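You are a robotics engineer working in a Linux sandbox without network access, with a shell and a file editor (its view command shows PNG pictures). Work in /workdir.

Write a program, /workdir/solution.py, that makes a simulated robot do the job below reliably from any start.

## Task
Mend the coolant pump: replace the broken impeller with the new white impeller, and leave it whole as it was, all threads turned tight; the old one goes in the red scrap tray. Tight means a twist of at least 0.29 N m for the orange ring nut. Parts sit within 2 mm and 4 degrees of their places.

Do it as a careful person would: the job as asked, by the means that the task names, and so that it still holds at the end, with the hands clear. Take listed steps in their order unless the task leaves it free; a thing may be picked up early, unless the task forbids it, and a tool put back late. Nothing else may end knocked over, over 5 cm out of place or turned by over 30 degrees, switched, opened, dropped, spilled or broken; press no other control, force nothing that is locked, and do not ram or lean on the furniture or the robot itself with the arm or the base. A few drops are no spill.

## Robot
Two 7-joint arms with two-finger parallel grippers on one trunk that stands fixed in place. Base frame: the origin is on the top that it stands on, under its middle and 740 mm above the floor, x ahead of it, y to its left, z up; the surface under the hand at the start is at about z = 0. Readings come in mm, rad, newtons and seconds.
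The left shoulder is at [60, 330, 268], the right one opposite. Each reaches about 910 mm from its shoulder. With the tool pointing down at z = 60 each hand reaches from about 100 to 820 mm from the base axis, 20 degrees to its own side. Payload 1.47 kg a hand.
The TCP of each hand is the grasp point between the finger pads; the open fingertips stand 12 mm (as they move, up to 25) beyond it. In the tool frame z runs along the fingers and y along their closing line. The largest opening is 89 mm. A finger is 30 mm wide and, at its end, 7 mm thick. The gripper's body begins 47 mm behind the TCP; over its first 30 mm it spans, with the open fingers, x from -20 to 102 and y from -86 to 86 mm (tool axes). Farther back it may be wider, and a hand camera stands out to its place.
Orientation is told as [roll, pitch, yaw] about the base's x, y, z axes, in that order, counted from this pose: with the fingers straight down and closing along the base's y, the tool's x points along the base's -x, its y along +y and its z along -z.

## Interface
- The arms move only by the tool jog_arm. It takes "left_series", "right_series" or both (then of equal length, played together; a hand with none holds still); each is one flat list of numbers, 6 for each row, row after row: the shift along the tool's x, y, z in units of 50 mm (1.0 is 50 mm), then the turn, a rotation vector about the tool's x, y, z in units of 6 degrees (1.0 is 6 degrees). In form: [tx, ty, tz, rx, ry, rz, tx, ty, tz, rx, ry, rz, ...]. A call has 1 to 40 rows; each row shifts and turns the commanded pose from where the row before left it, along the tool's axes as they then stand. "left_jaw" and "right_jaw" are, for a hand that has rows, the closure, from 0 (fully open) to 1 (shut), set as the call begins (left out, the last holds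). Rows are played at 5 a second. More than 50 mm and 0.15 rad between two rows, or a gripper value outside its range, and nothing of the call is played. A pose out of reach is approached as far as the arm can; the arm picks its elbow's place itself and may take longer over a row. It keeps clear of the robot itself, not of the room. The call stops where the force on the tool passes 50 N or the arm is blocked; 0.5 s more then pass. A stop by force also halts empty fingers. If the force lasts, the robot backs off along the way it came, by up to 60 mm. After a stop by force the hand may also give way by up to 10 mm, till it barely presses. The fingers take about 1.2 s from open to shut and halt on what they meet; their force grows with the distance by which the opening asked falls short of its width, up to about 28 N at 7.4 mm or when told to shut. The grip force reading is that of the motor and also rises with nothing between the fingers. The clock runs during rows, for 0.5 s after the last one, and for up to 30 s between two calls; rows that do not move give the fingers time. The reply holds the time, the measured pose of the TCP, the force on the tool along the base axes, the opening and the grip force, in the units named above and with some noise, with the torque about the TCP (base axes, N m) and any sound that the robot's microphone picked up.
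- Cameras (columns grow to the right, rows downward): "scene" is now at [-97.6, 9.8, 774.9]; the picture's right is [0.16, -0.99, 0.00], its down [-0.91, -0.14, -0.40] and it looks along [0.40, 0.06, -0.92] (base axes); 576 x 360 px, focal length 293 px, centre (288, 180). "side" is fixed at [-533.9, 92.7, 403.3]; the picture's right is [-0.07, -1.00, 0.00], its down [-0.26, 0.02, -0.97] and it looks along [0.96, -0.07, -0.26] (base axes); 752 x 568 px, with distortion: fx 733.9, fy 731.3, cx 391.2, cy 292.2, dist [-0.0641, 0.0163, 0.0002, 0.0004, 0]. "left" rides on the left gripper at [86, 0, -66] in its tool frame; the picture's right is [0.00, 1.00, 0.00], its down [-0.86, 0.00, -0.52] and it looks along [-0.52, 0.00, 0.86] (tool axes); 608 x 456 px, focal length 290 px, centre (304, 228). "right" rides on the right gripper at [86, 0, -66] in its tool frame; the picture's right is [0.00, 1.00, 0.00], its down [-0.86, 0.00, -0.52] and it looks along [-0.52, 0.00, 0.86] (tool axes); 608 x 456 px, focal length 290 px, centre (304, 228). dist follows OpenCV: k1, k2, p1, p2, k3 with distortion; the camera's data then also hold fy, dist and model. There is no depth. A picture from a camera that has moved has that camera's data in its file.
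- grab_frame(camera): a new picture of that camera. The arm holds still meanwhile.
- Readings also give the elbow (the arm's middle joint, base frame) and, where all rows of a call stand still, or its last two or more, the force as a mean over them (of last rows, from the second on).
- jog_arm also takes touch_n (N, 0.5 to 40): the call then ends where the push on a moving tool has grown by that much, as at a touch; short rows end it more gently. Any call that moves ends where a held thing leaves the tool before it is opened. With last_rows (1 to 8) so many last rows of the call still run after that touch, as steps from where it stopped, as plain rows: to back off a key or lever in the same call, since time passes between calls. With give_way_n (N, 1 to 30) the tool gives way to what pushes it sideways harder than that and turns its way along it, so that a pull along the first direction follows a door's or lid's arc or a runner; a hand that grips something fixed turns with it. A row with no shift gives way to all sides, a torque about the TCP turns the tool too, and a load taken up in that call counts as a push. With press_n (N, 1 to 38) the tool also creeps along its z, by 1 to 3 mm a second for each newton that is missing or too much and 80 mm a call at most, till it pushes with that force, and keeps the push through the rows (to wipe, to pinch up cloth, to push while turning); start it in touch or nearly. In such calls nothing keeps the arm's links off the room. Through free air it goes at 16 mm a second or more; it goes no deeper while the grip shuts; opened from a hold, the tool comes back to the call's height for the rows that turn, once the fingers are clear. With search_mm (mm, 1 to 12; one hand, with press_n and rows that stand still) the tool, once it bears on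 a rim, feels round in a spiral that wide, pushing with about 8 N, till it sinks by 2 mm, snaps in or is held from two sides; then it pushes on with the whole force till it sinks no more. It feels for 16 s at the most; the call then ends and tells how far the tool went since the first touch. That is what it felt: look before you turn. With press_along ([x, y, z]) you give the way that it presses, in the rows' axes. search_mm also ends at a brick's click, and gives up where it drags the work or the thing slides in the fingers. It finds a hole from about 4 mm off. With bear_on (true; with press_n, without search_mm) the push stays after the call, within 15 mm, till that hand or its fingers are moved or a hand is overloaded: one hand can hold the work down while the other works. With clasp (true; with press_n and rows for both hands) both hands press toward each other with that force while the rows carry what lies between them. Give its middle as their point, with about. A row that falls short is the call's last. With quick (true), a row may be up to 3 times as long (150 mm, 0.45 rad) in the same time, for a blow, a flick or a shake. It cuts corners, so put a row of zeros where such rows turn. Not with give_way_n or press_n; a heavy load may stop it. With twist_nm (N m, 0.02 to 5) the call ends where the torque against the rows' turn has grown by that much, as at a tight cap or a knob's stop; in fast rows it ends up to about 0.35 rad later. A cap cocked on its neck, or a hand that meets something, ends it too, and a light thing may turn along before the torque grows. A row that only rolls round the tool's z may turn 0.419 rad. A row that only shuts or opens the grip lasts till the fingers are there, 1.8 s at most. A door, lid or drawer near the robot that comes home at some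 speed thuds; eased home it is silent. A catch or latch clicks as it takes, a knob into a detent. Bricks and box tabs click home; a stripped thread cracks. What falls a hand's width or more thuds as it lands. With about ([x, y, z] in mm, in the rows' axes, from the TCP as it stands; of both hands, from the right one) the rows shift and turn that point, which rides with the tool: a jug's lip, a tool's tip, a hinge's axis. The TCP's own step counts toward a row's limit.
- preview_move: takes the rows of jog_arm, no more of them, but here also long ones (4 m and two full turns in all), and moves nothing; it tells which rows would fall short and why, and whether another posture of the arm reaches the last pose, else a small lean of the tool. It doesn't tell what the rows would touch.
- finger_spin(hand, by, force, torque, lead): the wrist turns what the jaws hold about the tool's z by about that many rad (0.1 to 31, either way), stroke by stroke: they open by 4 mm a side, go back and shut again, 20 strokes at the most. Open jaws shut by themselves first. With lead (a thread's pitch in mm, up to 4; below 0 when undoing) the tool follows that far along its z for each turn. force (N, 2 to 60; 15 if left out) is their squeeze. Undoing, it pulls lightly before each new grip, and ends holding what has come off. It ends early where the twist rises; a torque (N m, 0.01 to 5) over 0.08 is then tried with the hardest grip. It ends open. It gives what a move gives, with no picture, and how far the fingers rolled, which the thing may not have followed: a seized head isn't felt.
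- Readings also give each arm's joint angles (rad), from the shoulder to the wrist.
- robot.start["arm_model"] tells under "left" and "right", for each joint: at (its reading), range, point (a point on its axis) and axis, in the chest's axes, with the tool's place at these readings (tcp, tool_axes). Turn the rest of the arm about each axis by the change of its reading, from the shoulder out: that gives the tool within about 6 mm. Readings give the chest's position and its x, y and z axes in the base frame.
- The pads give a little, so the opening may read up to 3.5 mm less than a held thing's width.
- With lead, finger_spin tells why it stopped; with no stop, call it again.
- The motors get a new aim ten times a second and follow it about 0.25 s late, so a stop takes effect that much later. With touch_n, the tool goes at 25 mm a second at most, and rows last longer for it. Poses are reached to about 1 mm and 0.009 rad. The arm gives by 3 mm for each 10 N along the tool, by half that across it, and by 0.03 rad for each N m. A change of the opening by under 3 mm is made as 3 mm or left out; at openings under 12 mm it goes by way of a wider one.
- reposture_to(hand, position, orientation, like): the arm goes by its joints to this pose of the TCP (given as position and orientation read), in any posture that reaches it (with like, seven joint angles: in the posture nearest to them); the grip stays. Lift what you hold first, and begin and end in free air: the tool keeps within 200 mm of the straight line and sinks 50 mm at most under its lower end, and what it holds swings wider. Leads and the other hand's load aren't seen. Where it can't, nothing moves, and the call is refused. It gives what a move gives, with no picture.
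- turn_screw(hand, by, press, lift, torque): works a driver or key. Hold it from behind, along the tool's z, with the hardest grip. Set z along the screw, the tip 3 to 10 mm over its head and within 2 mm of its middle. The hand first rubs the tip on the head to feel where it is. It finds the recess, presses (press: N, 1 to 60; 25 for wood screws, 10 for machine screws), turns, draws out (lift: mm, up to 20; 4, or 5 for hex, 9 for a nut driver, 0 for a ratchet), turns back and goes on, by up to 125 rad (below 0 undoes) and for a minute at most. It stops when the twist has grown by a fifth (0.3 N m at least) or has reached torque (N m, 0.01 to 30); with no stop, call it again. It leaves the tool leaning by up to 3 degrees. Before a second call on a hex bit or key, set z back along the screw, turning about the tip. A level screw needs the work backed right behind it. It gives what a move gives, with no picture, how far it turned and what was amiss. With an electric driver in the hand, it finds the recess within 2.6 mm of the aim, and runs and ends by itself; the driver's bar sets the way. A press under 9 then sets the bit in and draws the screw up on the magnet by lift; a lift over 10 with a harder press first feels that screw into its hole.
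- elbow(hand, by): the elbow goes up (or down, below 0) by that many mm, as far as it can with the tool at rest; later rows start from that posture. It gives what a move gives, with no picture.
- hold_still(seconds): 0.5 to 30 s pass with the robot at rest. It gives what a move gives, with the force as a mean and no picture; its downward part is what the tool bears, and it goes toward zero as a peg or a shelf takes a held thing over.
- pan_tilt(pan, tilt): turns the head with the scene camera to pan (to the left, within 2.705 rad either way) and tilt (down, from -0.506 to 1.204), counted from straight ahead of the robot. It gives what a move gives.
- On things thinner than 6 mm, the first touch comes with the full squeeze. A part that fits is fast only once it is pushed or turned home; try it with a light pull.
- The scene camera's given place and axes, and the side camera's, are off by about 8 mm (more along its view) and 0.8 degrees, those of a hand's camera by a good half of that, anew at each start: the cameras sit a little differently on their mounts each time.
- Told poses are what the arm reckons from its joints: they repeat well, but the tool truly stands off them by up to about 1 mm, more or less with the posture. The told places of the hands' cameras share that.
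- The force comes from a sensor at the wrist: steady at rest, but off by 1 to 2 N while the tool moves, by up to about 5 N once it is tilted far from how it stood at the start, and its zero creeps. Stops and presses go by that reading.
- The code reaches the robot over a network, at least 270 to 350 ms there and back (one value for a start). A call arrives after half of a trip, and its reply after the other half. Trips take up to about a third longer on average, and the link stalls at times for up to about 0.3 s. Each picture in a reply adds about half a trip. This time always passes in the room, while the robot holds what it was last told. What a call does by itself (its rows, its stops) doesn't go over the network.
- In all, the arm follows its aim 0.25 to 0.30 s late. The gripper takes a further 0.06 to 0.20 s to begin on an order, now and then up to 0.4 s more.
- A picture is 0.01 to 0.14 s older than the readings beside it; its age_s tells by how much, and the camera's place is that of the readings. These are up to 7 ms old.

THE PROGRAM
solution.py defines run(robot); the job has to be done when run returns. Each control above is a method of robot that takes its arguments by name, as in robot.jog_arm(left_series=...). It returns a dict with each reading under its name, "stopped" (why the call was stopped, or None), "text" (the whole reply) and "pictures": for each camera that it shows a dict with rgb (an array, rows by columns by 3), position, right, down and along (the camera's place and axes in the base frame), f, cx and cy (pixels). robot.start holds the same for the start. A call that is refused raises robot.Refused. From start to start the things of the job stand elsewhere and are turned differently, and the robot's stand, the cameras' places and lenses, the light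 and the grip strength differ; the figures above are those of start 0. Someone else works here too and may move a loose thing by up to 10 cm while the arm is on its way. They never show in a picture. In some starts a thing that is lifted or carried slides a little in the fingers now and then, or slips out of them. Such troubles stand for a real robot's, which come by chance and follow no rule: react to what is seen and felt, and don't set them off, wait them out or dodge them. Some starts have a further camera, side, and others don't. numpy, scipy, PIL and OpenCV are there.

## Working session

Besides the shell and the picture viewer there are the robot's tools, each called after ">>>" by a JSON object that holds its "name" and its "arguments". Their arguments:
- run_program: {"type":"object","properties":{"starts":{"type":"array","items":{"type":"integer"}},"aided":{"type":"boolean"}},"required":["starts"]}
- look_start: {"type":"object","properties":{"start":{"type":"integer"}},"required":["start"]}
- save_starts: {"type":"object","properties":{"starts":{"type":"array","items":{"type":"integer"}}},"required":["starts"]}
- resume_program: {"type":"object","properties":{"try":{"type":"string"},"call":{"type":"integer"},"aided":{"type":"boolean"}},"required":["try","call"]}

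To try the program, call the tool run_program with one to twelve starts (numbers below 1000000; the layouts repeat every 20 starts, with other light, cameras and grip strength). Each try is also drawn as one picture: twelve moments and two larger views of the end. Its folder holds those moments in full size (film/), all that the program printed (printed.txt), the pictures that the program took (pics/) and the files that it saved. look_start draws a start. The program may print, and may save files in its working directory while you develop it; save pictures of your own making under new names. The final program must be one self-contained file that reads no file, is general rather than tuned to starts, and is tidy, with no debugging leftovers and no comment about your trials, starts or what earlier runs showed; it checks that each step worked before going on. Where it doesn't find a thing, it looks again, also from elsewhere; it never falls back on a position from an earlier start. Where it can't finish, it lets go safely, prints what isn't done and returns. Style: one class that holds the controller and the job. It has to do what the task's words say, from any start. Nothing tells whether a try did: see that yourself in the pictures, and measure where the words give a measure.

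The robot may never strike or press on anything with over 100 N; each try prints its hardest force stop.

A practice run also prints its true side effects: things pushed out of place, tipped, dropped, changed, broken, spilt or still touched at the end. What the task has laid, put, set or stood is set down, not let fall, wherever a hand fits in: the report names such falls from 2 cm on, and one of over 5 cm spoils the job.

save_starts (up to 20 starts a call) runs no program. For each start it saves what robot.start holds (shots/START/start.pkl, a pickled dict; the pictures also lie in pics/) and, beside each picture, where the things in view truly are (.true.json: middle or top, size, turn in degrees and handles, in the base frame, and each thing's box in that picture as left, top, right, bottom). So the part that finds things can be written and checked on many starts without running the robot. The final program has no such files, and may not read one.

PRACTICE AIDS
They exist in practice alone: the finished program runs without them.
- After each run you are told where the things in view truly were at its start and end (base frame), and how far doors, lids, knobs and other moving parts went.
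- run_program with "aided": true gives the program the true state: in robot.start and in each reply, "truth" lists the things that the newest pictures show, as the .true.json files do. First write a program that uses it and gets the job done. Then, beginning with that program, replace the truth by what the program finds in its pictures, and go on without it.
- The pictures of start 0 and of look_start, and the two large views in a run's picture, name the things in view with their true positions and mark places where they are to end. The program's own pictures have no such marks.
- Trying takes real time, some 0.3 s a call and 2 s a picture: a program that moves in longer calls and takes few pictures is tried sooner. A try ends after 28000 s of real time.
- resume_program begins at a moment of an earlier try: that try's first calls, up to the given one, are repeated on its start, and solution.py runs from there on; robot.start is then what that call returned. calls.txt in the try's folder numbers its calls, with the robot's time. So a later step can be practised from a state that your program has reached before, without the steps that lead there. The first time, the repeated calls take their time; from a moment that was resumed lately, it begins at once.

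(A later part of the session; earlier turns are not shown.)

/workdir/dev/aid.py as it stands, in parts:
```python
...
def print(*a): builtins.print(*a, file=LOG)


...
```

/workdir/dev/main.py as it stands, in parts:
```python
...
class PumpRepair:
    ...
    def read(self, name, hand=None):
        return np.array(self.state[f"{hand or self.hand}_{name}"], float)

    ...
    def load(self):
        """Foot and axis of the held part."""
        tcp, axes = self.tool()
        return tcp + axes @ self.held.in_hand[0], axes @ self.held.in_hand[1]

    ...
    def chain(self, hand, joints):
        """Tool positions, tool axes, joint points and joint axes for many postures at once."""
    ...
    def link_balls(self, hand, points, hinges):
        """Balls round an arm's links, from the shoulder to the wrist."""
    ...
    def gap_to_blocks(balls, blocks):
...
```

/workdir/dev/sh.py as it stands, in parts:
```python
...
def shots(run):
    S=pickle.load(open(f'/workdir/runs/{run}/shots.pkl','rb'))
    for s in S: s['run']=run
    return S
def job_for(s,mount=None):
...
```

```bash
cd /workdir; grep -n -B4 -A3 "jog_arm.*force\|reposture_to:\|elbow:.*force\|held up" runs/021_start24/log.txt | cut -c1-220 | head -40; echo ==38; tail -32 runs/021_start38/log.txt | head -22 | cut -c1-200; echo ==35; grep -n -A32 "INJECTED.*broken" runs/021_start35/log.txt | cut -c1-170
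```

```text
132-   #279 jog_arm: stops so far: 1
133-#279 t=536 travel right [ 449. -164.  280.] [113.   0.] cpu 0.2
134-#280 t=536 scan ring nut [] none; true ([-1625.0, -856.0, -731.0], 180)
135-   #282 jog_arm: the right forearm leant on something, up to 51 N / hardest press of base, trunk or arm so far: 50 N / stops so far: 2 / stopped in row 5 (right hand): the arm was blocked (forearm on something outsid
136:Mishap: the arm was held up: stopped in row 5 (right hand): the arm was blocked (forearm on something outside); the commanded pose is now the measured one.
137-   #284 jog_arm: hardest press of base, trunk or arm so far: 50 N / stops so far: 2
138-   #285 reposture_to t=546.6 right p=[160.0, 0.8, 340.2]
139:   #285 reposture_to: hardest press of base, trunk or arm so far: 50 N / stops so far: 2
140-#285 t=547 == STEP find the ring nut
141-   #287 jog_arm: hardest press of base, trunk or arm so far: 50 N / stops so far: 2
142-#287 t=550 travel right [156. -13. 195.] [-107.    0.] cpu 0.1
--
184-#331 t=671 travel right [ 252. -403.  280.] [294.   0.] cpu 0.3
185-#332 t=671 scan ring nut [] none; true ([-1625.0, -856.0, -731.0], 180)
186-   #334 jog_arm: hardest press of base, trunk or arm so far: 50 N / stops so far: 2
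187-   #335 reposture_to t=678.6 right p=[475.7, -210.2, 871.3]
188:   #335 reposture_to: hardest press of base, trunk or arm so far: 50 N / stops so far: 2
189-   #336 reposture_to t=681.2 left p=[152.4, -3.1, 340.5]
190:   #336 reposture_to: hardest press of base, trunk or arm so far: 50 N / stops so far: 2
191-   #338 jog_arm: hardest press of base, trunk or arm so far: 50 N / stops so far: 2
192-#338 t=686 travel left [-180.  287.  280.] [106.   0.] cpu 0.4
193-#339 t=686 scan ring nut [] none; true ([-1625.0, -856.0, -731.0], 180)
--
266-#394 t=878 travel left [455.  52. 280.] [-194.    0.] cpu 0.3
267-#395 t=878 scan ring nut [] none; true ([-1625.0, -856.0, -731.0], 180)
268-   #397 jog_arm: hardest press of base, trunk or arm so far: 50 N / stops so far: 2
269-   #398 reposture_to t=893.5 left p=[475.0, 209.1, 871.4]
270:   #398 reposture_to: hardest press of base, trunk or arm so far: 50 N / stops so far: 2
271-   #399 reposture_to t=896.1 right p=[159.4, -0.1, 340.4]
272:   #399 reposture_to: hardest press of base, trunk or arm so far: 50 N / stops so far: 2
273-   #401 jog_arm: hardest press of base, trunk or arm so far: 50 N / stops so far: 2
274-#401 t=901 travel right [185. 196. 280.] [-227.    0.] cpu 0.4
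275-#402 t=901 scan ring nut [] none; true ([-1625.0, -856.0, -731.0], 180)
--
280-#407 t=931 travel right [ 455. -200.  280.] [-167.    0.] cpu 0.2
281-#408 t=931 scan ring nut [] none; true ([-1625.0, -856.0, -731.0], 180)
282-#408 t=931 travel right NONE cpu 0.0
283-   #410 jog_arm: the right forearm leant on something, up to 50 N / hardest press of base, trunk or arm so far: 50 N / stops so far: 3 / stopped in row 6 (right hand): the arm was blocked; the commanded pose is now t
284:Mishap: the arm was held up: stopped in row 6 (right hand): the arm was blocked; the commanded pose is now the measured one.
285-#410 t=943 == STEP find the ring nut
==38
Mishap: there is no clear way to the inlet cover.
   #170 preview_move: left hand would fall short: row 1 (row 1: the arm would meet the other arm; short by 82.0 mm and 0.0 rad; another posture of the arm reaches the last pose)
   #172 jog_arm: stops so far: 1
   #173 reposture_to t=325.1 left p=[156.0, -1.5, 340.6]
   #173 reposture_to: stops so far: 1
#173 t=325 == STEP bring the inlet cover to the pump
   #174 preview_move: left hand would fall short: row 16, 17, 18 (row 16: the arm would meet the robot's body; short by 8.0 mm and 0.0 rad; no clear posture reaches the last pose from here; it does wi
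   #175 preview_move: left hand would fall short: row 15, 16, 17, 18 (row 15: the arm would meet the other arm; short by 96.0 mm and 0.0 rad; no clear posture reaches the last pose from here; it does 
#175 t=325 travel left NONE cpu 0.5
Mishap: there is no clear way to the inlet cover.
#175 t=325 == STEP bring the inlet cover to the pump
   #176 preview_move: left hand would fall short: row 16, 17, 18 (row 16: the arm would meet the robot's body; short by 8.0 mm and 0.0 rad; no clear posture reaches the last pose from here; it does wi
   #177 preview_move: left hand would fall short: row 15, 16, 17, 18 (row 15: the arm would meet the other arm; short by 96.0 mm and 0.0 rad; no clear posture reaches the last pose from here; it does 
#177 t=325 travel left NONE cpu 0.7
Mishap: there is no clear way to the inlet cover.
   #178 reposture_to t=334.8 left p=[156.0, -1.7, 340.5]
   #178 reposture_to: stops so far: 1
#178 t=335 == STEP bring the inlet cover to the pump
   #179 preview_move: left hand would fall short: row 16, 17, 18 (row 16: the arm would meet the robot's body; short by 8.0 mm and 0.0 rad; no clear posture reaches the last pose from here; it does wi
   #180 preview_move: left hand would fall short: row 15, 16, 17, 18 (row 15: the arm would meet the other arm; short by 96.0 mm and 0.0 rad; no clear posture reaches the last pose from here; it does 
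#180 t=335 travel left NONE cpu 0.5
Mishap: there is no clear way to the inlet cover.
==35
45:#111 t=198 INJECTED DROP mix broken impeller [173.2 171.6 222.9   0.3   0.1]
46-   #112 jog_arm: heard: thud
47-Mishap: (let go on purpose).
48-#114 t=202 == STEP find the broken impeller
49-#116 t=208 travel right [169. 159. 280.] [-102.    0.] cpu 0.2
50-#117 t=208 scan broken impeller [0.48] mid [206. 188.  24.] tilt 75/75 err [-0.3 -2.6  0.1]
51-#119 t=215 travel right [282. 188. 170.] [-102.    0.] cpu 0.3
52-#120 t=215 scan broken impeller [0.59] mid [206. 189.  24.] tilt 75/75 err [-0.1 -1.7  0.1]
53-#120 t=215 == STEP bring the broken impeller to the tray
54-#122 t=224 travel right [216. 159.  36.] [-72.  43.] cpu 0.3
55-#123 t=224 spot broken impeller [0.76] mid [206. 189.  24.] tilt 75/75 err [-0.3 -1.6 -0.3]
56-#126 t=229 spot broken impeller [0.79] mid [205. 190.  23.] tilt 75/75 err [-0.6 -1.2 -0.6]
57-Mishap: the fingers missed the broken impeller.
58-#131 t=241 == STEP bring the new impeller to the pump
59-#131 t=241 best hand left 
60-   #134 reposture_to t=250.5 right p=[475.9, -208.4, 871.0]
61-   #135 reposture_to t=252.9 left p=[154.7, -1.6, 340.0]
62-#137 t=255 travel left [169. -51. 215.] [106.   0.] cpu 0.2
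63-#147 t=266 mount [-0.43 -1.36 -0.45] [ 0.85 -1.21 -0.56] pump [169.48 -50.52   0.  ] [291.0, 134.0, 9.0]
64-#149 t=275 travel left [ 181. -161.   66.] [-255.  -15.] cpu 0.6
65-#150 t=275 spot new impeller [0.77] mid [ 182. -162.   26.] tilt 0/0 err [ 1.4 -1.  -0.5]
66-#153 t=279 spot new impeller [0.72] mid [ 182. -162.   26.] tilt 0/0 err [ 1.4 -0.5 -0.6]
67-#155 t=282 closed new impeller 12.7 [18.03 -0.   64.19] F [-0.1 -0.1  0.5]
68-#159 t=289 travel left [171. -50. 151.] [105. -15.] cpu 0.1
69-#162 t=291 load new impeller [0.7, 0.7, 0.69] slid [-0.2 -0.1  0.1] mid [170. -51. 167.] tilt 0/0 err [ 0.2  0.3 -0.5]
70-   #167 jog_arm: the left tool went since the first touch: [-0.7, 1.1, -18.0] / stopped in row 2 (left hand): it sank and bears again, or is held from two sides; the c
71-#167 t=302 lowered high -0.6 F [-0.8  0.   1.1]
72-#170 t=306 spot new impeller [0.62] mid [172. -51. 110.] tilt 0/0 err [ 0.6 -0.5 -0.6]
73-#170 t=306 == STEP bring the inlet cover to the pump
74-#172 t=312 travel left [290.  28.  39.] [105.   0.] cpu 0.8
75-#173 t=312 spot FAILED inlet cover [0.03, 0.09] mid [290.  28.  21.] tilt 0/0 err [-65.7 -66.   -0.3]
76-Mishap: the inlet cover is not where it was.
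77-#175 t=314 == STEP find the inlet cover
```

```bash
cd /workdir; grep -v "so far: . *$\|^   #[0-9]* \(jog_arm\|reposture_to\|elbow\): hardest" runs/021_start24/log.txt | grep -n -B5 "leant\|blocked\|struck" | cut -c1-330 | head -60; echo == 38; grep -v "stops so far: 1$" runs/021_start38/log.txt | sed -n '/#1[3-6][0-9]/p' | cut -c1-300 | tail -22; sed -n '279,283p;408,411p' runs/021_start24/calls.txt | cut -c1-250; head -30 runs/021_start24/printed.txt | cut -c1-200
```

```text
119-#259 t=496 travel right [155. -14. 215.] [-107.    0.] cpu 0.1
120-#269 t=507 mount [-1.42 -2.31  8.62] [-3.7   1.58  1.65] pump [155.2  -14.17   0.  ] [-1625.0, -856.0, -731.0]
121-#271 t=513 travel right [ -85. -254.  280.] [-66.   0.] cpu 0.2
122-#272 t=513 scan ring nut [] none; true ([-1625.0, -856.0, -731.0], 180)
123-   #273 elbow t=518.5 right p=[-86.4, -251.8, 278.4]
124:   #273 elbow: right hand out of reach, approached as far as the arm can: row 1 / the right upper arm leant on something, up to 46 N / stops so far: 1 / stopped (right hand): the arm was blocked; the commanded pose 
--
127-   #277 elbow t=529.6 right p=[-174.8, -193.8, 280.1]
128-#277 t=530 travel right NONE cpu 0.1
129-#277 t=530 travel right NONE cpu 0.2
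130-#279 t=536 travel right [ 449. -164.  280.] [113.   0.] cpu 0.2
131-#280 t=536 scan ring nut [] none; true ([-1625.0, -856.0, -731.0], 180)
132:   #282 jog_arm: the right forearm leant on something, up to 51 N / hardest press of base, trunk or arm so far: 50 N / stops so far: 2 / stopped in row 5 (right hand): the arm was blocked (forearm on something outside
133:Mishap: the arm was held up: stopped in row 5 (right hand): the arm was blocked (forearm on something outside); the commanded pose is now the measured one.
--
220-#404 t=916 travel right [ -55. -170.  280.] [193.   0.] cpu 0.1
221-#405 t=916 scan ring nut [] none; true ([-1625.0, -856.0, -731.0], 180)
222-#407 t=931 travel right [ 455. -200.  280.] [-167.    0.] cpu 0.2
223-#408 t=931 scan ring nut [] none; true ([-1625.0, -856.0, -731.0], 180)
224-#408 t=931 travel right NONE cpu 0.0
225:   #410 jog_arm: the right forearm leant on something, up to 50 N / hardest press of base, trunk or arm so far: 50 N / stops so far: 3 / stopped in row 6 (right hand): the arm was blocked; the commanded pose is now th
226:Mishap: the arm was held up: stopped in row 6 (right hand): the arm was blocked; the commanded pose is now the measured one.
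== 38
#130 t=253 spot new impeller [0.77] mid [ 311. -117.   27.] tilt 0/0 err [ 0.8  0.3 -0.4]
#133 t=257 spot new impeller [0.71] mid [ 310. -117.   26.] tilt 0/0 err [ 0.5  0.5 -0.6]
#135 t=261 closed new impeller 12.8 [-0.57 -0.   63.3 ] F [0.  0.2 0. ]
#139 t=268 travel right [171. -50. 147.] [-59.   0.] cpu 0.1
#142 t=270 load new impeller [0.7, 0.71, 0.69] slid [0.3 0.1 0. ] mid [171. -50. 166.] tilt 1/0 err [ 0.5  0.1 -0.2]
#146 t=279 lowered high -0.0 F [0.4 0.3 0.2]
#149 t=283 spot new impeller [0.71] mid [171. -50. 111.] tilt 0/0 err [ 1.2 -0.1 -0.2]
#149 t=283 == STEP bring the inlet cover to the pump
#149 t=283 best hand left 
   #152 reposture_to t=291.7 right p=[475.3, -209.2, 871.2]
   #153 reposture_to t=294.2 left p=[156.1, -1.3, 340.1]
#155 t=297 travel left [171. -50. 215.] [106.   0.] cpu 0.2
#165 t=308 mount [-2.36 -1.5  -9.33] [ 3.55 -3.9  -1.53] pump [170.71 -50.21   0.  ] [288.0, 171.0, 9.0]
   #167 jog_arm: stops so far: 1 / stopped in row 11 (left hand): the arm was blocked (arm near the robot's body); the commanded pose is now the measured one
#167 t=314 == STEP bring the inlet cover to the pump
   #168 preview_move: left hand would fall short: row 16, 17, 18 (row 16: the arm would meet the robot's body; short by 8.0 mm and 0.0 rad; no clear posture reaches the last pose from here)
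   #169 preview_move: left hand would fall short: row 16, 17, 18 (row 16: the arm would meet the robot's body; short by 8.0 mm and 0.0 rad; no clear posture reaches the last pose from here)
#169 t=314 travel left NONE cpu 0.2
279 535.5 s jog_arm
280 535.8 s grab_frame
281 538.8 s preview_move
282 541.2 s jog_arm
283 541.6 s preview_move
408 931.0 s grab_frame
409 940.3 s preview_move
410 943.1 s jog_arm
411 945.1 s elbow
NOT DONE 1920
```

View /workdir/runs/021_start24/film.png

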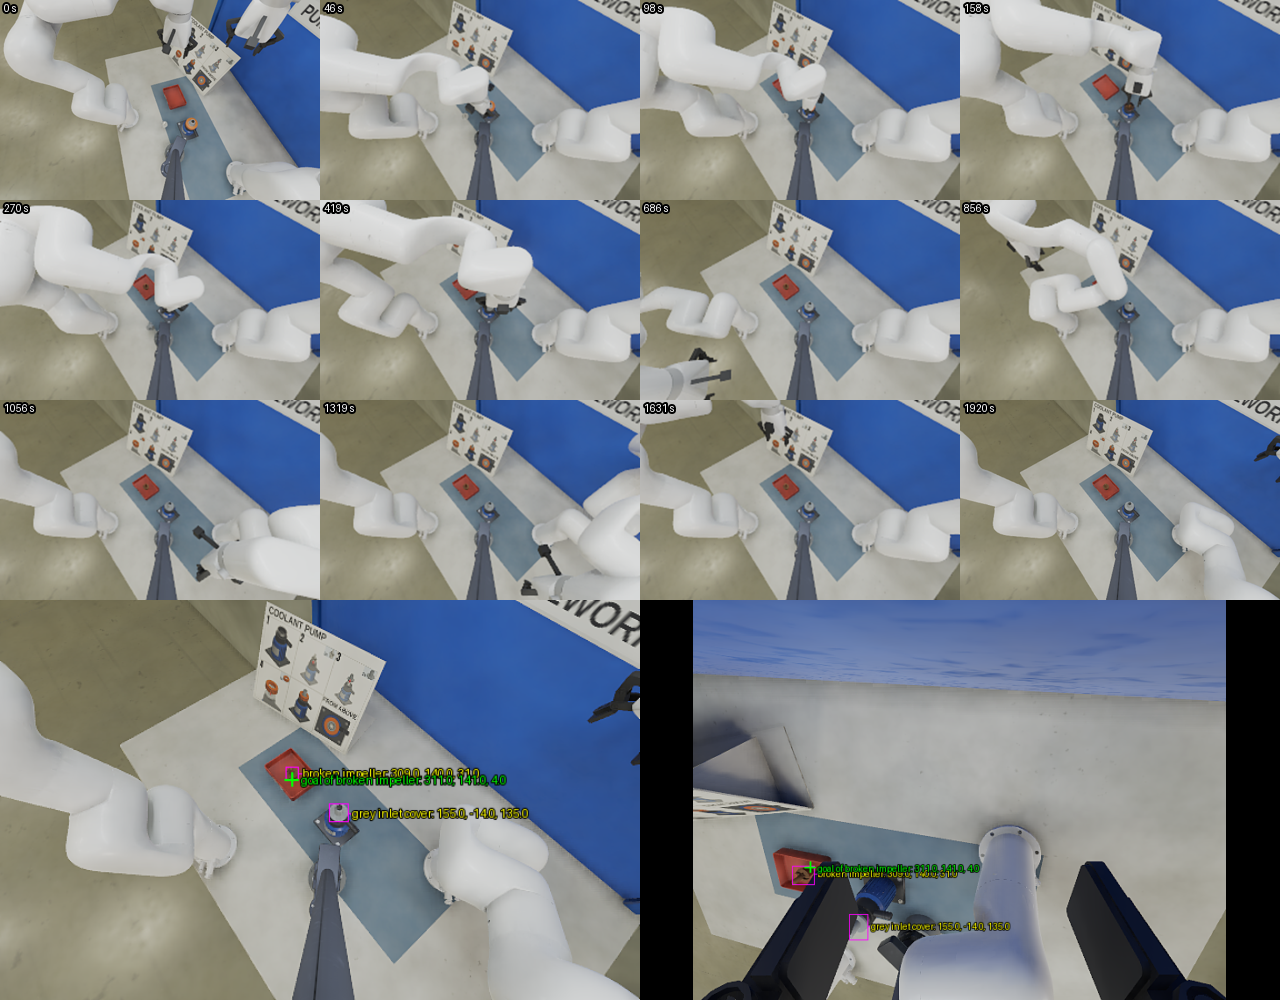

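```bash
cd /workdir; cat > /tmp/v19.py <<'E'
import sys,time; sys.path.insert(0,'/workdir/dev')
from sh import *
S=shots('021_start24')
for s in S:
    if s['camera']=='right' and (265<s['n']<335 or 400<s['n']<430):
        j,v=job_for(s); j.model=pickle.load(open("/workdir/shots/4/start.pkl",'rb'))['arm_model']
        q=j.read('joint angles'); tcp,ax,pts,hin=j.chain('right',q[None]); B=j.link_balls('right',pts,hin)[0]
        g=[round(float(j.gap_to_blocks(b[None,None],j.fixtures['panel'])[0])) for b in B]
        print(s['n'],tcp[0].round(),q,'elbow',pts[0,3].round(),g)
print(j.fixtures['panel'],j.model['right']['point'][0])
for k in (0,1,2,4,13,10,3,5,15):
    s=shots(f'019_start{k}')[3]; j,v=job_for(s); j.model=pickle.load(open(f"/workdir/shots/{k}/start.pkl",'rb'))['arm_model']
    print(k,[round(float(j.gap_to_blocks(np.array([[*j.model[h]['point'][0][:2],450,0]]),j.fixtures['panel']))) for h in M.HANDS], round(float(j.gap_to_blocks(np.r_[j.pump[:2],450,0][None],j.fixtures['panel']))))
E
python3 /tmp/v19.py; grep -l "leant\|blocked" runs/0[12]*/log.txt; grep -h "leant\|blocked" runs/021_start24/log.txt | sed 's/hardest press[^/]*\///' | cut -c1-200; tail -5 runs/021_start24/log.txt | cut -c1-250
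```

```text
267 [156. -15. 184.] [ 1.34 -0.43 -0.06  2.59 -0.03  0.99 -0.58] elbow [  46. -403.  556.] [297, 210, 192, 196, 151, 268, 305, 335, 351]
269 [155. -14. 186.] [ 1.72 -0.47 -0.42  2.58 -0.22  1.01 -2.62] elbow [  95. -416.  551.] [280, 192, 157, 152, 110, 229, 275, 315, 341]
272 [ -87. -253.  279.] [ 1.38 -1.53  0.5   2.61  0.55  1.99 -0.34] elbow [ -20. -610.  327.] [295, 169, 111, 95, 59, 183, 241, 294, 333]
276 [-174. -193.  279.] [ 1.38 -1.17  0.74  2.44  0.67  1.72  1.94] elbow [ -23. -573.  419.] [295, 175, 122, 124, 101, 239, 310, 376, 428]
280 [ 450. -163.  280.] [ 1.82 -0.59 -1.14  2.05 -0.55  1.39  2.02] elbow [ 142. -459.  523.] [274, 179, 130, 89, 44, 68, 78, 82, 71]
291 [156. -13. 195.] [ 0.93 -0.46  0.32  2.56  0.17  1.03  1.46] elbow [  -5. -389.  552.] [306, 228, 228, 242, 196, 308, 335, 356, 363]
293 [155. -13. 196.] [ 1.34 -0.44 -0.06  2.56 -0.03  1.02 -0.58] elbow [  45. -407.  555.] [296, 209, 190, 194, 149, 266, 303, 335, 352]
295 [156. -13. 195.] [ 1.73 -0.48 -0.42  2.56 -0.22  1.04 -2.62] elbow [  95. -419.  550.] [279, 191, 155, 150, 108, 228, 274, 315, 342]
298 [253.  47. 280.] [ 1.21 -0.18 -0.11  2.09 -0.02  1.24  0.17] elbow [  64. -334.  566.] [301, 227, 226, 233, 184, 281, 309, 331, 339]
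301 [  95. -169.  279.] [ 1.3  -1.18  0.04  2.69  0.03  1.62  0.38] elbow [  -9. -571.  429.] [298, 182, 136, 116, 71, 178, 222, 259, 283]
304 [246. -37. 280.] [ 1.97 -0.65 -0.75  2.29 -0.43  1.38 -1.61] elbow [ 150. -453.  524.] [266, 169, 111, 88, 49, 140, 190, 234, 264]
307 [ 72.  47. 280.] [ 1.71 -0.34 -0.15  2.23 -0.05  1.25  0.65] elbow [  75. -378.  561.] [280, 204, 180, 194, 158, 289, 347, 399, 436]
310 [161. 197. 280.] [ 1.56  0.21 -0.2   1.64  0.04  1.3   2.52] elbow [  72. -220.  544.] [288, 252, 277, 309, 266, 387, 432, 471, 496]
313 [336.  41. 280.] [ 1.13 -0.05 -0.2   1.95 -0.01  1.24 -2.09] elbow [  85. -302.  563.] [302, 233, 239, 241, 190, 270, 285, 294, 289]
316 [-114. -138.  278.] [ 0.5  -1.69  0.67  2.39  0.89  2.24  1.17] elbow [-216. -442.  275.] [304, 268, 308, 352, 314, 434, 455, 469, 470]
320 [-151. -313.  280.] [ 2.67 -1.01  0.25  2.61  0.21  1.53  0.81] elbow [ 250. -443.  467.] [221, 141, 55, 25, 51, 123, 199, 268, 323]
323 [486.  -8. 277.] [ 1.26  0.25 -0.7   1.65  0.17  1.31  2.74] elbow [ 126. -235.  542.] [299, 249, 270, 260, 210, 253, 237, 216, 180]
326 [154. 250. 279.] [ 1.59  0.4  -0.23  1.39  0.08  1.37  1.47] elbow [  69. -169.  519.] [286, 268, 309, 346, 304, 426, 472, 512, 538]
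329 [ 486. -164.  277.] [ 1.12 -0.09 -0.73  1.97 -0.06  1.24  0.53] elbow [  97. -334.  563.] [303, 232, 236, 210, 162, 173, 149, 120, 77]
332 [ 251. -402.  281.] [ 1.03 -1.5  -0.6   2.54 -0.66  1.99 -1.3 ] elbow [ -63. -593.  333.] [305, 206, 185, 138, 96, 94, 89, 79, 54]
402 [186. 196. 280.] [ 1.13  0.23  0.24  1.62 -0.06  1.31  2.19] elbow [  98. -221.  542.] [303, 245, 261, 290, 247, 363, 409, 450, 476]
405 [ -55. -170.  280.] [ 1.55 -1.15  0.37  2.63  0.34  1.62  1.5 ] elbow [  36. -576.  434.] [288, 161, 95, 80, 52, 185, 253, 314, 362]
408 [ 455. -200.  280.] [ 1.67 -0.58 -1.09  2.08 -0.52  1.38  0.53] elbow [ 120. -464.  527.] [282, 186, 144, 101, 56, 71, 73, 68, 50]
417 [156. -13. 195.] [ 0.39 -0.64  0.8   2.54  0.49  1.13  1.37] elbow [ -89. -351.  525.] [302, 262, 297, 329, 284, 385, 393, 396, 384]
419 [156. -13. 195.] [ 0.84 -0.48  0.4   2.56  0.21  1.04 -0.59] elbow [ -16. -385.  551.] [306, 232, 236, 253, 207, 318, 343, 361, 366]
421 [156. -13. 195.] [ 1.24 -0.44  0.03  2.56  0.02  1.02 -2.62] elbow [  33. -402.  555.] [300, 213, 199, 206, 160, 276, 311, 340, 354]
424 [126.  47. 280.] [ 0.65 -0.41  0.63  2.21  0.25  1.28  0.44] elbow [ -21. -353.  553.] [306, 241, 255, 279, 235, 353, 385, 412, 425]
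427 [ 156. -103.  280.] [ 0.94 -0.84  0.16  2.56  0.12  1.42 -0.76] elbow [ -56. -473.  502.] [306, 222, 216, 218, 168, 265, 288, 304, 307]
[array([ 755.7 , -772.57,    0.78, 2000.  ,  500.  ,    0.  , 2000.  ])] [60.0, -330.0, 0.0]
0 [762, 287] 450
1 [762, 300] 451
2 [775, 300] 459
4 [760, 291] 445
13 [764, 287] 453
10 [764, 293] 452
3 [577, 553] 455
5 [559, 553] 449
15 [571, 562] 458
runs/019_start1/log.txt
runs/021_start24/log.txt
runs/021_start38/log.txt
   #273 elbow: right hand out of reach, approached as far as the arm can: row 1 / the right upper arm leant on something, up to 46 N / stops so far: 1 / stopped (right hand): the arm was blocked; the 
   #282 jog_arm: the right forearm leant on something, up to 51 N /  stops so far: 2 / stopped in row 5 (right hand): the arm was blocked (forearm on something outside
Mishap: the arm was held up: stopped in row 5 (right hand): the arm was blocked (forearm on something outside); the commanded pose is now the measured one.
   #410 jog_arm: the right forearm leant on something, up to 50 N /  stops so far: 3 / stopped in row 6 (right hand): the arm was blocked; the commanded pose is now th
Mishap: the arm was held up: stopped in row 6 (right hand): the arm was blocked; the commanded pose is now the measured one.
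   #585 jog_arm: the right forearm leant on something, up to 12 N /  stops so far: 3
   #587 elbow: the right forearm leant on something, up to 9 N /  stops so far: 3
   #713 reposture_to t=1919.9 right p=[232.3, -462.5, 400.4]
   #713 reposture_to: hardest press of base, trunk or arm so far: 50 N / stops so far: 5, the hardest at 80 N / stopped (right hand): the force on the tool passed its limit at 50 N (the readings are from after the stop); t
Mishap: the arm was held up: stopped (right hand): the force on the tool passed its limit at 50 N (the readings are from after the stop); the commanded pose is now the measured one.
Could not find the ring nut. Not done: the ring nut is not set in the pump; the ring nut is not tightened.
cpu 678.072767343
```

```bash
cd /workdir; ls; ls dev; wc -l dev/main.py; sed -n 1,330p dev/main.py
```

```text
dev
pics
runs
shots
solution.py
start0
aid.py
e1.py
e2.py
e3.py
e4.py
e5.py
e6.py
e7.py
e8.py
e9.py
ed.py
fit0.py
fit1.py
lab1.py
lib.py
main.py
main_v1.py
main_v2a.py
main_v2b.py
main_v2c.py
main_v3a.py
main_v3b.py
mk.sh
model0.py
mont.py
pp.sh
rep.sh
sh.py
t_col.py
t_colour.py
t_fake.py
t_fit.py
t_ins.py
t_load.py
t_pump.py
t_scan.py
t_scan2.py
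t_scene.py
t_tray.py
1547 dev/main.py
"""Mend the coolant pump: open it, swap the broken impeller for the new one, close it tight.

Lengths are in mm and angles in rad. A tool pose is (x, y, z, yaw, lean): the fingers point
down, leaning about their closing line. All parts are round, so a part's pose is the middle
of its foot and its axis.
"""
import itertools
from collections import Counter
from types import SimpleNamespace

import cv2
import numpy as np
from scipy.spatial.transform import Rotation, Slerp

UP = np.array([0.0, 0.0, 1.0])
HANDS = ("left", "right")
FULL_OPENING = 89.0
ROUGH_OPENING = 70.0
CAMERA_PLACE = np.array([86.35, 0.0, -66.25])
CAMERA_AXES = np.array([[0.0, -0.856, -0.517], [1.0, 0.0, 0.0], [0.0, -0.517, 0.856]])
UPRIGHT = np.array([1.3, -0.3, -0.75, 0.95, 0.0, 1.1, 0.0])
CRUISE = 135.0
LEANS = (0.0, -0.27, 0.27, -0.5, 0.5)
MORE_LEANS = (-0.14, 0.14, -0.39, 0.39, -0.65, 0.65, -0.8, 0.8)
PROPPED = (0.45, 0.9, 1.6, 2.6)
PITCH = 2.0
LOOSE = 6.0
TIGHT = 0.36
TRAY_FLOOR = 4.0

# Round shapes, in (radius, height) over the foot.
#   body: the section that hides things; rims: circles that show as edges;
#   sides: cones, from one circle to another, whose flanks show as edges; belly: the widest place;
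#   seat: height of the foot in the pump; gate: how far above that the part may catch on a rim;
#   shank: the stretch that the pads take; tips: how low the fingers may go on the upright part;
#   rests: the tilts at which it comes to rest; sway: from how far off it falls back to one of them;
#   faint: the least agreement with a picture's edges that counts as seeing it.
NUT = dict(
    body=[(26.4, 0.3), (28.8, 0.3), (28.8, 16.5), (27, 17.6), (17.1, 17.6), (17.1, 13.3), (26.4, 13.3)],
    rims=[(26, 0), (29.2, 0), (29, 16.8), (16.87, 17.9), (16.87, 12.9)], sides=[(29.25, 2, 29.25, 16)],
    radius=29, height=18, belly=9, width=57.5, opening=78, seat=111, gate=7, shank=(1, 16), tips=4,
    rests=(0, np.pi / 2, np.pi), sway=0.12, faint=0.52)
COVER = dict(
    body=[(0, 0.3), (19.3, 0.3), (19.3, 6.1), (24.1, 6.1), (24.1, 9.5), (10.8, 9.5), (10.8, 26),
          (11.6, 33), (9.6, 40.6), (0, 40.6)],
    rims=[(8, 0), (19.6, 0), (24.4, 5.8), (24.4, 9.8), (11.1, 9.8), (9.85, 40.9), (8.03, 40.9)],
    sides=[(11.1, 12, 11.1, 24), (12, 33, 9.85, 40.5)],
    radius=24.5, height=41, belly=8, width=22.5, opening=60, seat=114, gate=7, shank=(12, 35), tips=14,
    rests=(0, 1.99, np.pi), sway=0.55, faint=0.46)
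IMPELLER = dict(
    body=[(0, 0.3), (13.5, 0.3), (14, 1.2), (14, 19), (19, 20.3), (19, 21.7), (6.3, 21.7), (6.3, 50),
          (4.2, 52.5), (0, 52.5)],
    rims=[(13.8, 0), (19.35, 22), (4.5, 52.8)], sides=[(14.4, 2, 14.4, 17), (6.57, 31, 6.57, 50)],
    radius=19, height=53, belly=21, width=12.9, opening=50, seat=84, gate=18, shank=(31, 50), tips=38,
    rests=(0, 1.31, 2.11), sway=0.26, faint=0.3)
HOUSING = dict(
    body=[(0, 0), (33, 0), (33, 72), (28, 72), (28, 105), (25, 105), (25, 118), (20.5, 118), (20.5, 101),
          (15, 101), (15, 84), (0, 84)],
    rims=[(20.2, 118.3), (21.9, 119.9), (24.15, 119.9)], sides=[], height=120)


class PumpRepair:
    def __init__(self, robot):
        self.robot = robot
        self.state = robot.start
        self.model = robot.start["arm_model"]
        self.chest = np.array(robot.start["chest position"])
        self.hand = self.turner = self.held = None
        self.shut = self.rough = self.tight = False
        self.leans, self.variety = LEANS, 0
        self.dice = np.random.default_rng(0)
        self.mount = {}
        self.pump_seen = {}
        self.parked = {}
        self.fixtures = {}
        self.pump = self.tray = self.mat = None
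        self.nut = SimpleNamespace(name="ring nut", **NUT)
        self.cover = SimpleNamespace(name="inlet cover", **COVER)
        self.old = SimpleNamespace(name="broken impeller", **IMPELLER)
        self.new = SimpleNamespace(name="new impeller", **IMPELLER)
        self.parts = (self.nut, self.cover, self.old, self.new)
        self.housing = SimpleNamespace(name="housing", **HOUSING)
        for shape in (*self.parts, self.housing):
            shape.foot, shape.axis, shape.last, shape.place = None, UP, None, "pump"
            shape.section = np.zeros((600, 200), np.uint8)
            cv2.fillPoly(shape.section, [np.int32(np.array(shape.body) * 4 + (0, 40.5))], 1)
        self.new.place = "bench"

    # ------------------------------------------------------------------ readings and geometry

    def read(self, name, hand=None):
        return np.array(self.state[f"{hand or self.hand}_{name}"], float)

    def tool(self, hand=None):
        """Measured position and axes of a tool."""
        turn = Rotation.from_euler("xyz", self.read("orientation", hand)).as_matrix()
        return self.read("position", hand), turn * (-1, 1, -1)

    def pose(self):
        position, axes = self.tool()
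        return np.r_[position, np.arctan2(-axes[0, 1], axes[1, 1]), np.arctan2(axes[2, 0], -axes[2, 2])]

    @staticmethod
    def axes_of(poses):
        yaw, lean = poses[..., 3], poses[..., 4]
        cy, sy, c, s = np.cos(yaw), np.sin(yaw), np.cos(lean), np.sin(lean)
        rows = [[-c * cy, -sy, -s * cy], [-c * sy, cy, -s * sy], [s, 0 * s, -c]]
        return np.moveaxis(np.array(rows), (0, 1), (-2, -1))

    @staticmethod
    def unit(vectors):
        return vectors / np.maximum(np.linalg.norm(vectors, axis=-1, keepdims=True), 1e-9)

    @staticmethod
    def finger_length(opening):
        """How far the fingertips stand beyond the TCP."""
        return np.interp(opening, [0, 30, 58, 75, 89], [25, 24.5, 21, 17.5, 12.5])

    @staticmethod
    def tilted(tilts, count):
        """Axes at some tilts from the upright, with count headings for each."""
        return [np.array([np.sin(tilt) * np.cos(heading), np.sin(tilt) * np.sin(heading), np.cos(tilt)])
                for tilt in tilts for heading in np.arange(count if np.sin(tilt) > 0.01 else 1) * 2 * np.pi / count]

    @staticmethod
    def resting(part, spot, axis):
        """The foot of a part that has its middle over spot and its lowest point as high as spot."""
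        low = min(height * axis[2] - radius * np.hypot(*axis[:2]) for radius, height in part.rims)
        return spot - np.r_[axis[:2] * part.height / 2, low]

    def fallen(self, part, axis):
        """The axis at which a part comes to rest when it is let go."""
        tilt = min(part.rests, key=lambda rest: abs(rest - np.arccos(np.clip(axis[2], -1, 1))))
        return np.r_[np.sin(tilt) * self.unit(axis[:2]), np.cos(tilt)]

    def ground(self, part, foot, axis):
        """The spot under the middle of a part, as high as its lowest point."""
        return foot - self.resting(part, np.zeros(3), axis)

    def load(self):
        """Foot and axis of the held part."""
        tcp, axes = self.tool()
        return tcp + axes @ self.held.in_hand[0], axes @ self.held.in_hand[1]

    def at_pump(self, spot):
        return np.linalg.norm((spot - self.pump)[:2]) < 30

    def seated(self, part, height):
        """Whether a part stands upright on the pump's axis with its foot at a height."""
        return np.linalg.norm(part.foot - self.pump - height * UP) < 2.2 and part.axis[2] > np.cos(0.06)

    def in_tray(self, spot):
        x, y = (spot - self.tray)[:2]
        c, s = np.cos(self.tray_angle), np.sin(self.tray_angle)
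        return abs(c * x + s * y) < 70 and abs(c * y - s * x) < 50

    # ------------------------------------------------------------------ arm model and clearance

    def chain(self, hand, joints):
        """Tool positions, tool axes, joint points and joint axes for many postures at once."""
        model = self.model[hand]
        turn, shift = np.tile(np.eye(3), (len(joints), 1, 1)), np.tile(self.chest, (len(joints), 1))
        points, axes = [], []
        for point, axis, angle in zip(np.array(model["point"]), self.unit(np.array(model["axis"])),
                                      (joints - model["at"]).T):
            points.append(turn @ point + shift)
            axes.append(turn @ axis)
            turn = turn @ Rotation.from_rotvec(np.outer(angle, axis)).as_matrix()
            shift = points[-1] - turn @ point
        return (turn @ np.array(model["tcp"]) + shift, turn @ np.array(model["tool_axes"]).T,
                np.stack(points, 1), np.stack(axes, 1))

    def follow(self, hand, joints, positions, axes):
        """Postures along many tool paths, moving the joints as little as possible like the arm does."""
        joints = np.tile(joints, (len(positions), 1))
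        postures = []
        for goal, goal_axes in zip(positions.swapaxes(0, 1), axes.swapaxes(0, 1)):
            for _ in range(2):
                tcp, turn, points, hinges = self.chain(hand, joints)
                jacobian = np.concatenate([np.cross(hinges, tcp[:, None] - points) / 1000, hinges], 2)
                twist = 0.5 * np.cross(turn, goal_axes, axis=1).sum(2)
                miss = np.concatenate([(goal - tcp) / 1000, twist], 1)[..., None]
                normal = jacobian.swapaxes(1, 2) @ jacobian + 1e-5 * np.eye(6)
                joints = joints + np.clip(jacobian @ np.linalg.solve(normal, miss), -0.6, 0.6)[..., 0]
            postures.append(joints)
        return np.stack(postures, 1)

    def hand_balls(self, opening, load):
        """Balls (x, y, z, radius) in the tool frame: those of the fingers and load, and the rest."""
        tip, half = self.finger_length(opening), opening / 2
        front = [(x, side * (half + 4), tip - 7, 8) for x in (-8, 8) for side in (-1, 1)]
        if load:
            foot, axis = load.in_hand
            across = np.cross(axis, (0, 1, 0))
            for ahead, aside in ((1, 0), (-1, 0), (0, 1), (0, -1)):
                spoke = ahead * across + (0, aside, 0)
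                front.append((*(foot + 9 * axis + (load.radius - 8) * spoke), 9))
        front += [(0, side * (half + 12), tip - 38, 17) for side in (-1, 1)]
        rest = [(0, side * (half / 2 + 42), -62, 22) for side in (-1, 1)]
        rest += [(86, 0, -66, 22), (58, 0, -98, 15), (-42, 0, -100, 22), (0, 0, -95, 48),
                 (0, 0, -145, 46), (0, 0, -195, 50), (0, 0, -245, 56)]
        return np.array(front), np.array(rest)

    def link_balls(self, hand, points, hinges):
        """Balls round an arm's links, from the shoulder to the wrist."""
        inward = -1 if hand == "left" else 1
        shoulder, upper, elbow, wrist = (points[:, i] for i in (1, 2, 3, 4))
        forearm = self.unit(hinges[:, 4] * np.sum(hinges[:, 4] * (elbow - wrist), 1, keepdims=True))
        balls = [(shoulder + inward * 65 * hinges[:, 1], 62), (0.4 * upper + 0.6 * shoulder, 68),
                 (0.8 * upper + 0.2 * shoulder, 60), (elbow, 65), (elbow - inward * 55 * hinges[:, 3], 62),
                 (wrist + 240 * forearm, 55), (wrist + 160 * forearm, 52), (wrist + 80 * forearm, 55),
                 (wrist, 72)]
        return np.stack([np.c_[centre, np.full(len(centre), radius)] for centre, radius in balls], 1)

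    @staticmethod
    def carry_balls(balls, positions, axes):
        centres = positions[:, None] + balls[:, :3] @ axes.swapaxes(1, 2)
        return np.concatenate([centres, np.broadcast_to(balls[:, 3:], (*centres.shape[:2], 1))], 2)

    @staticmethod
    def block(centre, top, radius=0.0, half=(0.0, 0.0), angle=0.0):
        """An upright block with rounded corners that stands on the bench."""
        return np.array([centre[0], centre[1], angle, half[0], half[1], radius, top])

    @staticmethod
    def gap_to_blocks(balls, blocks):
        gap = np.full(balls.shape[:-1], np.inf)
        for x, y, angle, length, depth, radius, top in blocks:
            dx, dy, c, s = balls[..., 0] - x, balls[..., 1] - y, np.cos(angle), np.sin(angle)
            aside = np.hypot(np.maximum(np.abs(c * dx + s * dy) - length, 0),
                             np.maximum(np.abs(c * dy - s * dx) - depth, 0)) - radius
            above = balls[..., 2] - top
            outside = np.hypot(np.maximum(aside, 0), np.maximum(above, 0))
            gap = np.minimum(gap, outside + np.minimum(np.maximum(aside, above), 0))
        return (gap - balls[..., 3]).min(-1)

    @staticmethod
    def gap_between(balls, others):
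        gap = np.full(len(balls), np.inf)
        for other in np.moveaxis(others, -2, 0):
            apart = balls[..., :3] - other[..., None, :3]
            distance = np.sqrt(np.einsum("...i,...i", apart, apart))
            gap = np.minimum(gap, (distance - balls[..., 3] - other[..., None, 3]).min(-1))
        return gap

    def room_blocks(self, spared=()):
        """What stands on the bench, but for the things named in spared."""
        blocks = [block for name, group in self.fixtures.items() if name not in spared for block in group]
        for part in self.parts:
            if part.foot is not None and part.name not in spared:
                middle = part.foot + part.axis * part.height / 2
                slant = np.hypot(*part.axis[:2])
                top = middle[2] + part.height / 2 * abs(part.axis[2]) + part.radius * slant
                blocks.append(self.block(middle, top, part.radius + 0.15 * part.height * slant))
        return blocks

    def spared(self, spot, part=None):
        """Names of the things that the fingers may come near when they work at a spot."""
        names = ["bench", part.name] if part else ["bench"]
        if self.at_pump(spot):
            names += ["pump"] + [p.name for p in self.parts if p.foot is not None and self.at_pump(p.foot)]
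        return names

    def robot_blocks(self):
        """The foot of the head's mast and the two columns that carry the arms."""
        blocks = [self.block((0, 0), 85, 50), self.block((-8, 0), 112, 28, (55, 0))]
        for hand in HANDS:
            base = self.model[hand]["point"][0]
            blocks += [self.block(base, 12, 66), self.block(base, 320, 50)]
        return blocks

    def clearance(self, hand, postures, opening, spared=()):
        """Least gaps to the room and to the robot itself for each posture."""
        tcp, axes, points, hinges = self.chain(hand, postures)
        front, rest = (self.carry_balls(b, tcp, axes) for b in self.hand_balls(opening, self.held))
        links = self.link_balls(hand, points, hinges)
        bench = [self.block((0, 0), 0, 5000)]
        loose = [name for name in spared if name not in self.fixtures]
        room = np.minimum(self.gap_to_blocks(np.concatenate([rest, links], 1), self.room_blocks(loose) + bench),
                          2 * self.gap_to_blocks(front, self.room_blocks(spared) + ([] if spared else bench)))

        other = HANDS[hand == "left"]
        far = self.link_balls(other, *self.chain(other, self.parked[other][None])[2:])[0]
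        mast = [(-0.17 * (z - 110), 0, z, 28) for z in range(130, 760, 55)]
        moving = np.concatenate([front, rest, links[:, 3:]], 1)
        own = np.minimum(self.gap_to_blocks(moving, self.robot_blocks()),
                         self.gap_between(moving, np.vstack([far, mast])))
        near_body = np.concatenate([rest, links[:, -1:]], 1)
        return room, np.minimum(own, self.gap_between(near_body, links[:, :3]))

    def strain(self, hand, joints, paths, opening, spared=(), free=0):
        """Cost of each step of many paths; infinite where the arm cannot or must not go.

        The first `free` steps travel through open air, the rest close in on the spared things.
        """
        postures = self.follow(hand, joints, paths[..., :3], self.axes_of(paths))
        low, high = np.array(self.model[hand]["range"]).T
        slack = np.minimum(postures - low, high - postures).min(2)
        tcp = self.chain(hand, postures.reshape(-1, 7))[0].reshape(*paths.shape[:2], 3)
        least = min(0.15, np.minimum(joints - low, high - joints).min() - 0.04)
        reached = (slack > least) & (np.linalg.norm(tcp - paths[..., :3], axis=2) < 4) & (postures[..., 3] > 0.6)
        reached = np.logical_and.accumulate(reached, 1)
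        cost = np.full(reached.shape, np.inf)
        travelling = np.arange(paths.shape[1]) < free
        room_now, own_now = self.clearance(hand, joints[None], opening, () if free else spared)
        for steps, names in ((reached & travelling, ()), (reached & ~travelling, spared)):
            if steps.any():
                room, own = self.clearance(hand, postures[steps], opening, names)
                tight = np.maximum(1 - room / 40, 0) ** 2 * 6 + np.maximum(1 - own / 60, 0) ** 2 * 6
                clear = (room > np.clip(room_now[0] - 1, 0, 4)) & (own > min(8, own_now[0] - 1))
                cost[steps] = np.where(clear, tight, np.inf)
        return cost + np.maximum(1 - slack / 0.45, 0) * 2

    def routes(self, hand, joints, start, goals, rise, opening, spared, extra=0.0):
        """Ways from start over to each goal and down onto it, cheapest first, as (cost, path)."""
        share = np.linspace(0, 1, 13)[1:, None]
        paths, effort = [], []
        for (goal, toll), bow, lift in itertools.product(
                zip(goals, np.broadcast_to(extra, len(goals))), (0, -90, 90), (None, 0, 70)):
            away = goal[:2] - start[:2]
            if (bow or lift is None) and np.linalg.norm(away) < 50 or (bow and lift is None):
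                continue
            over = goal + (0, 0, rise, 0, 0)
            first, last = start.copy(), goal.copy()
            first[2], last[2] = max(start[2], CRUISE), max(over[2], CRUISE)
            if lift is not None:
                first[2] = last[2] = max(first[2], last[2]) + lift
            level = first + share * (last - first)
            level[:, :2] += bow * np.sin(np.pi * share) * self.unit(away[::-1] * (1, -1))
            level[:, 2] = np.interp(share[:, 0], (0.45, 1) if first[2] > last[2] else (0, 0.55), (first[2], last[2]))
```

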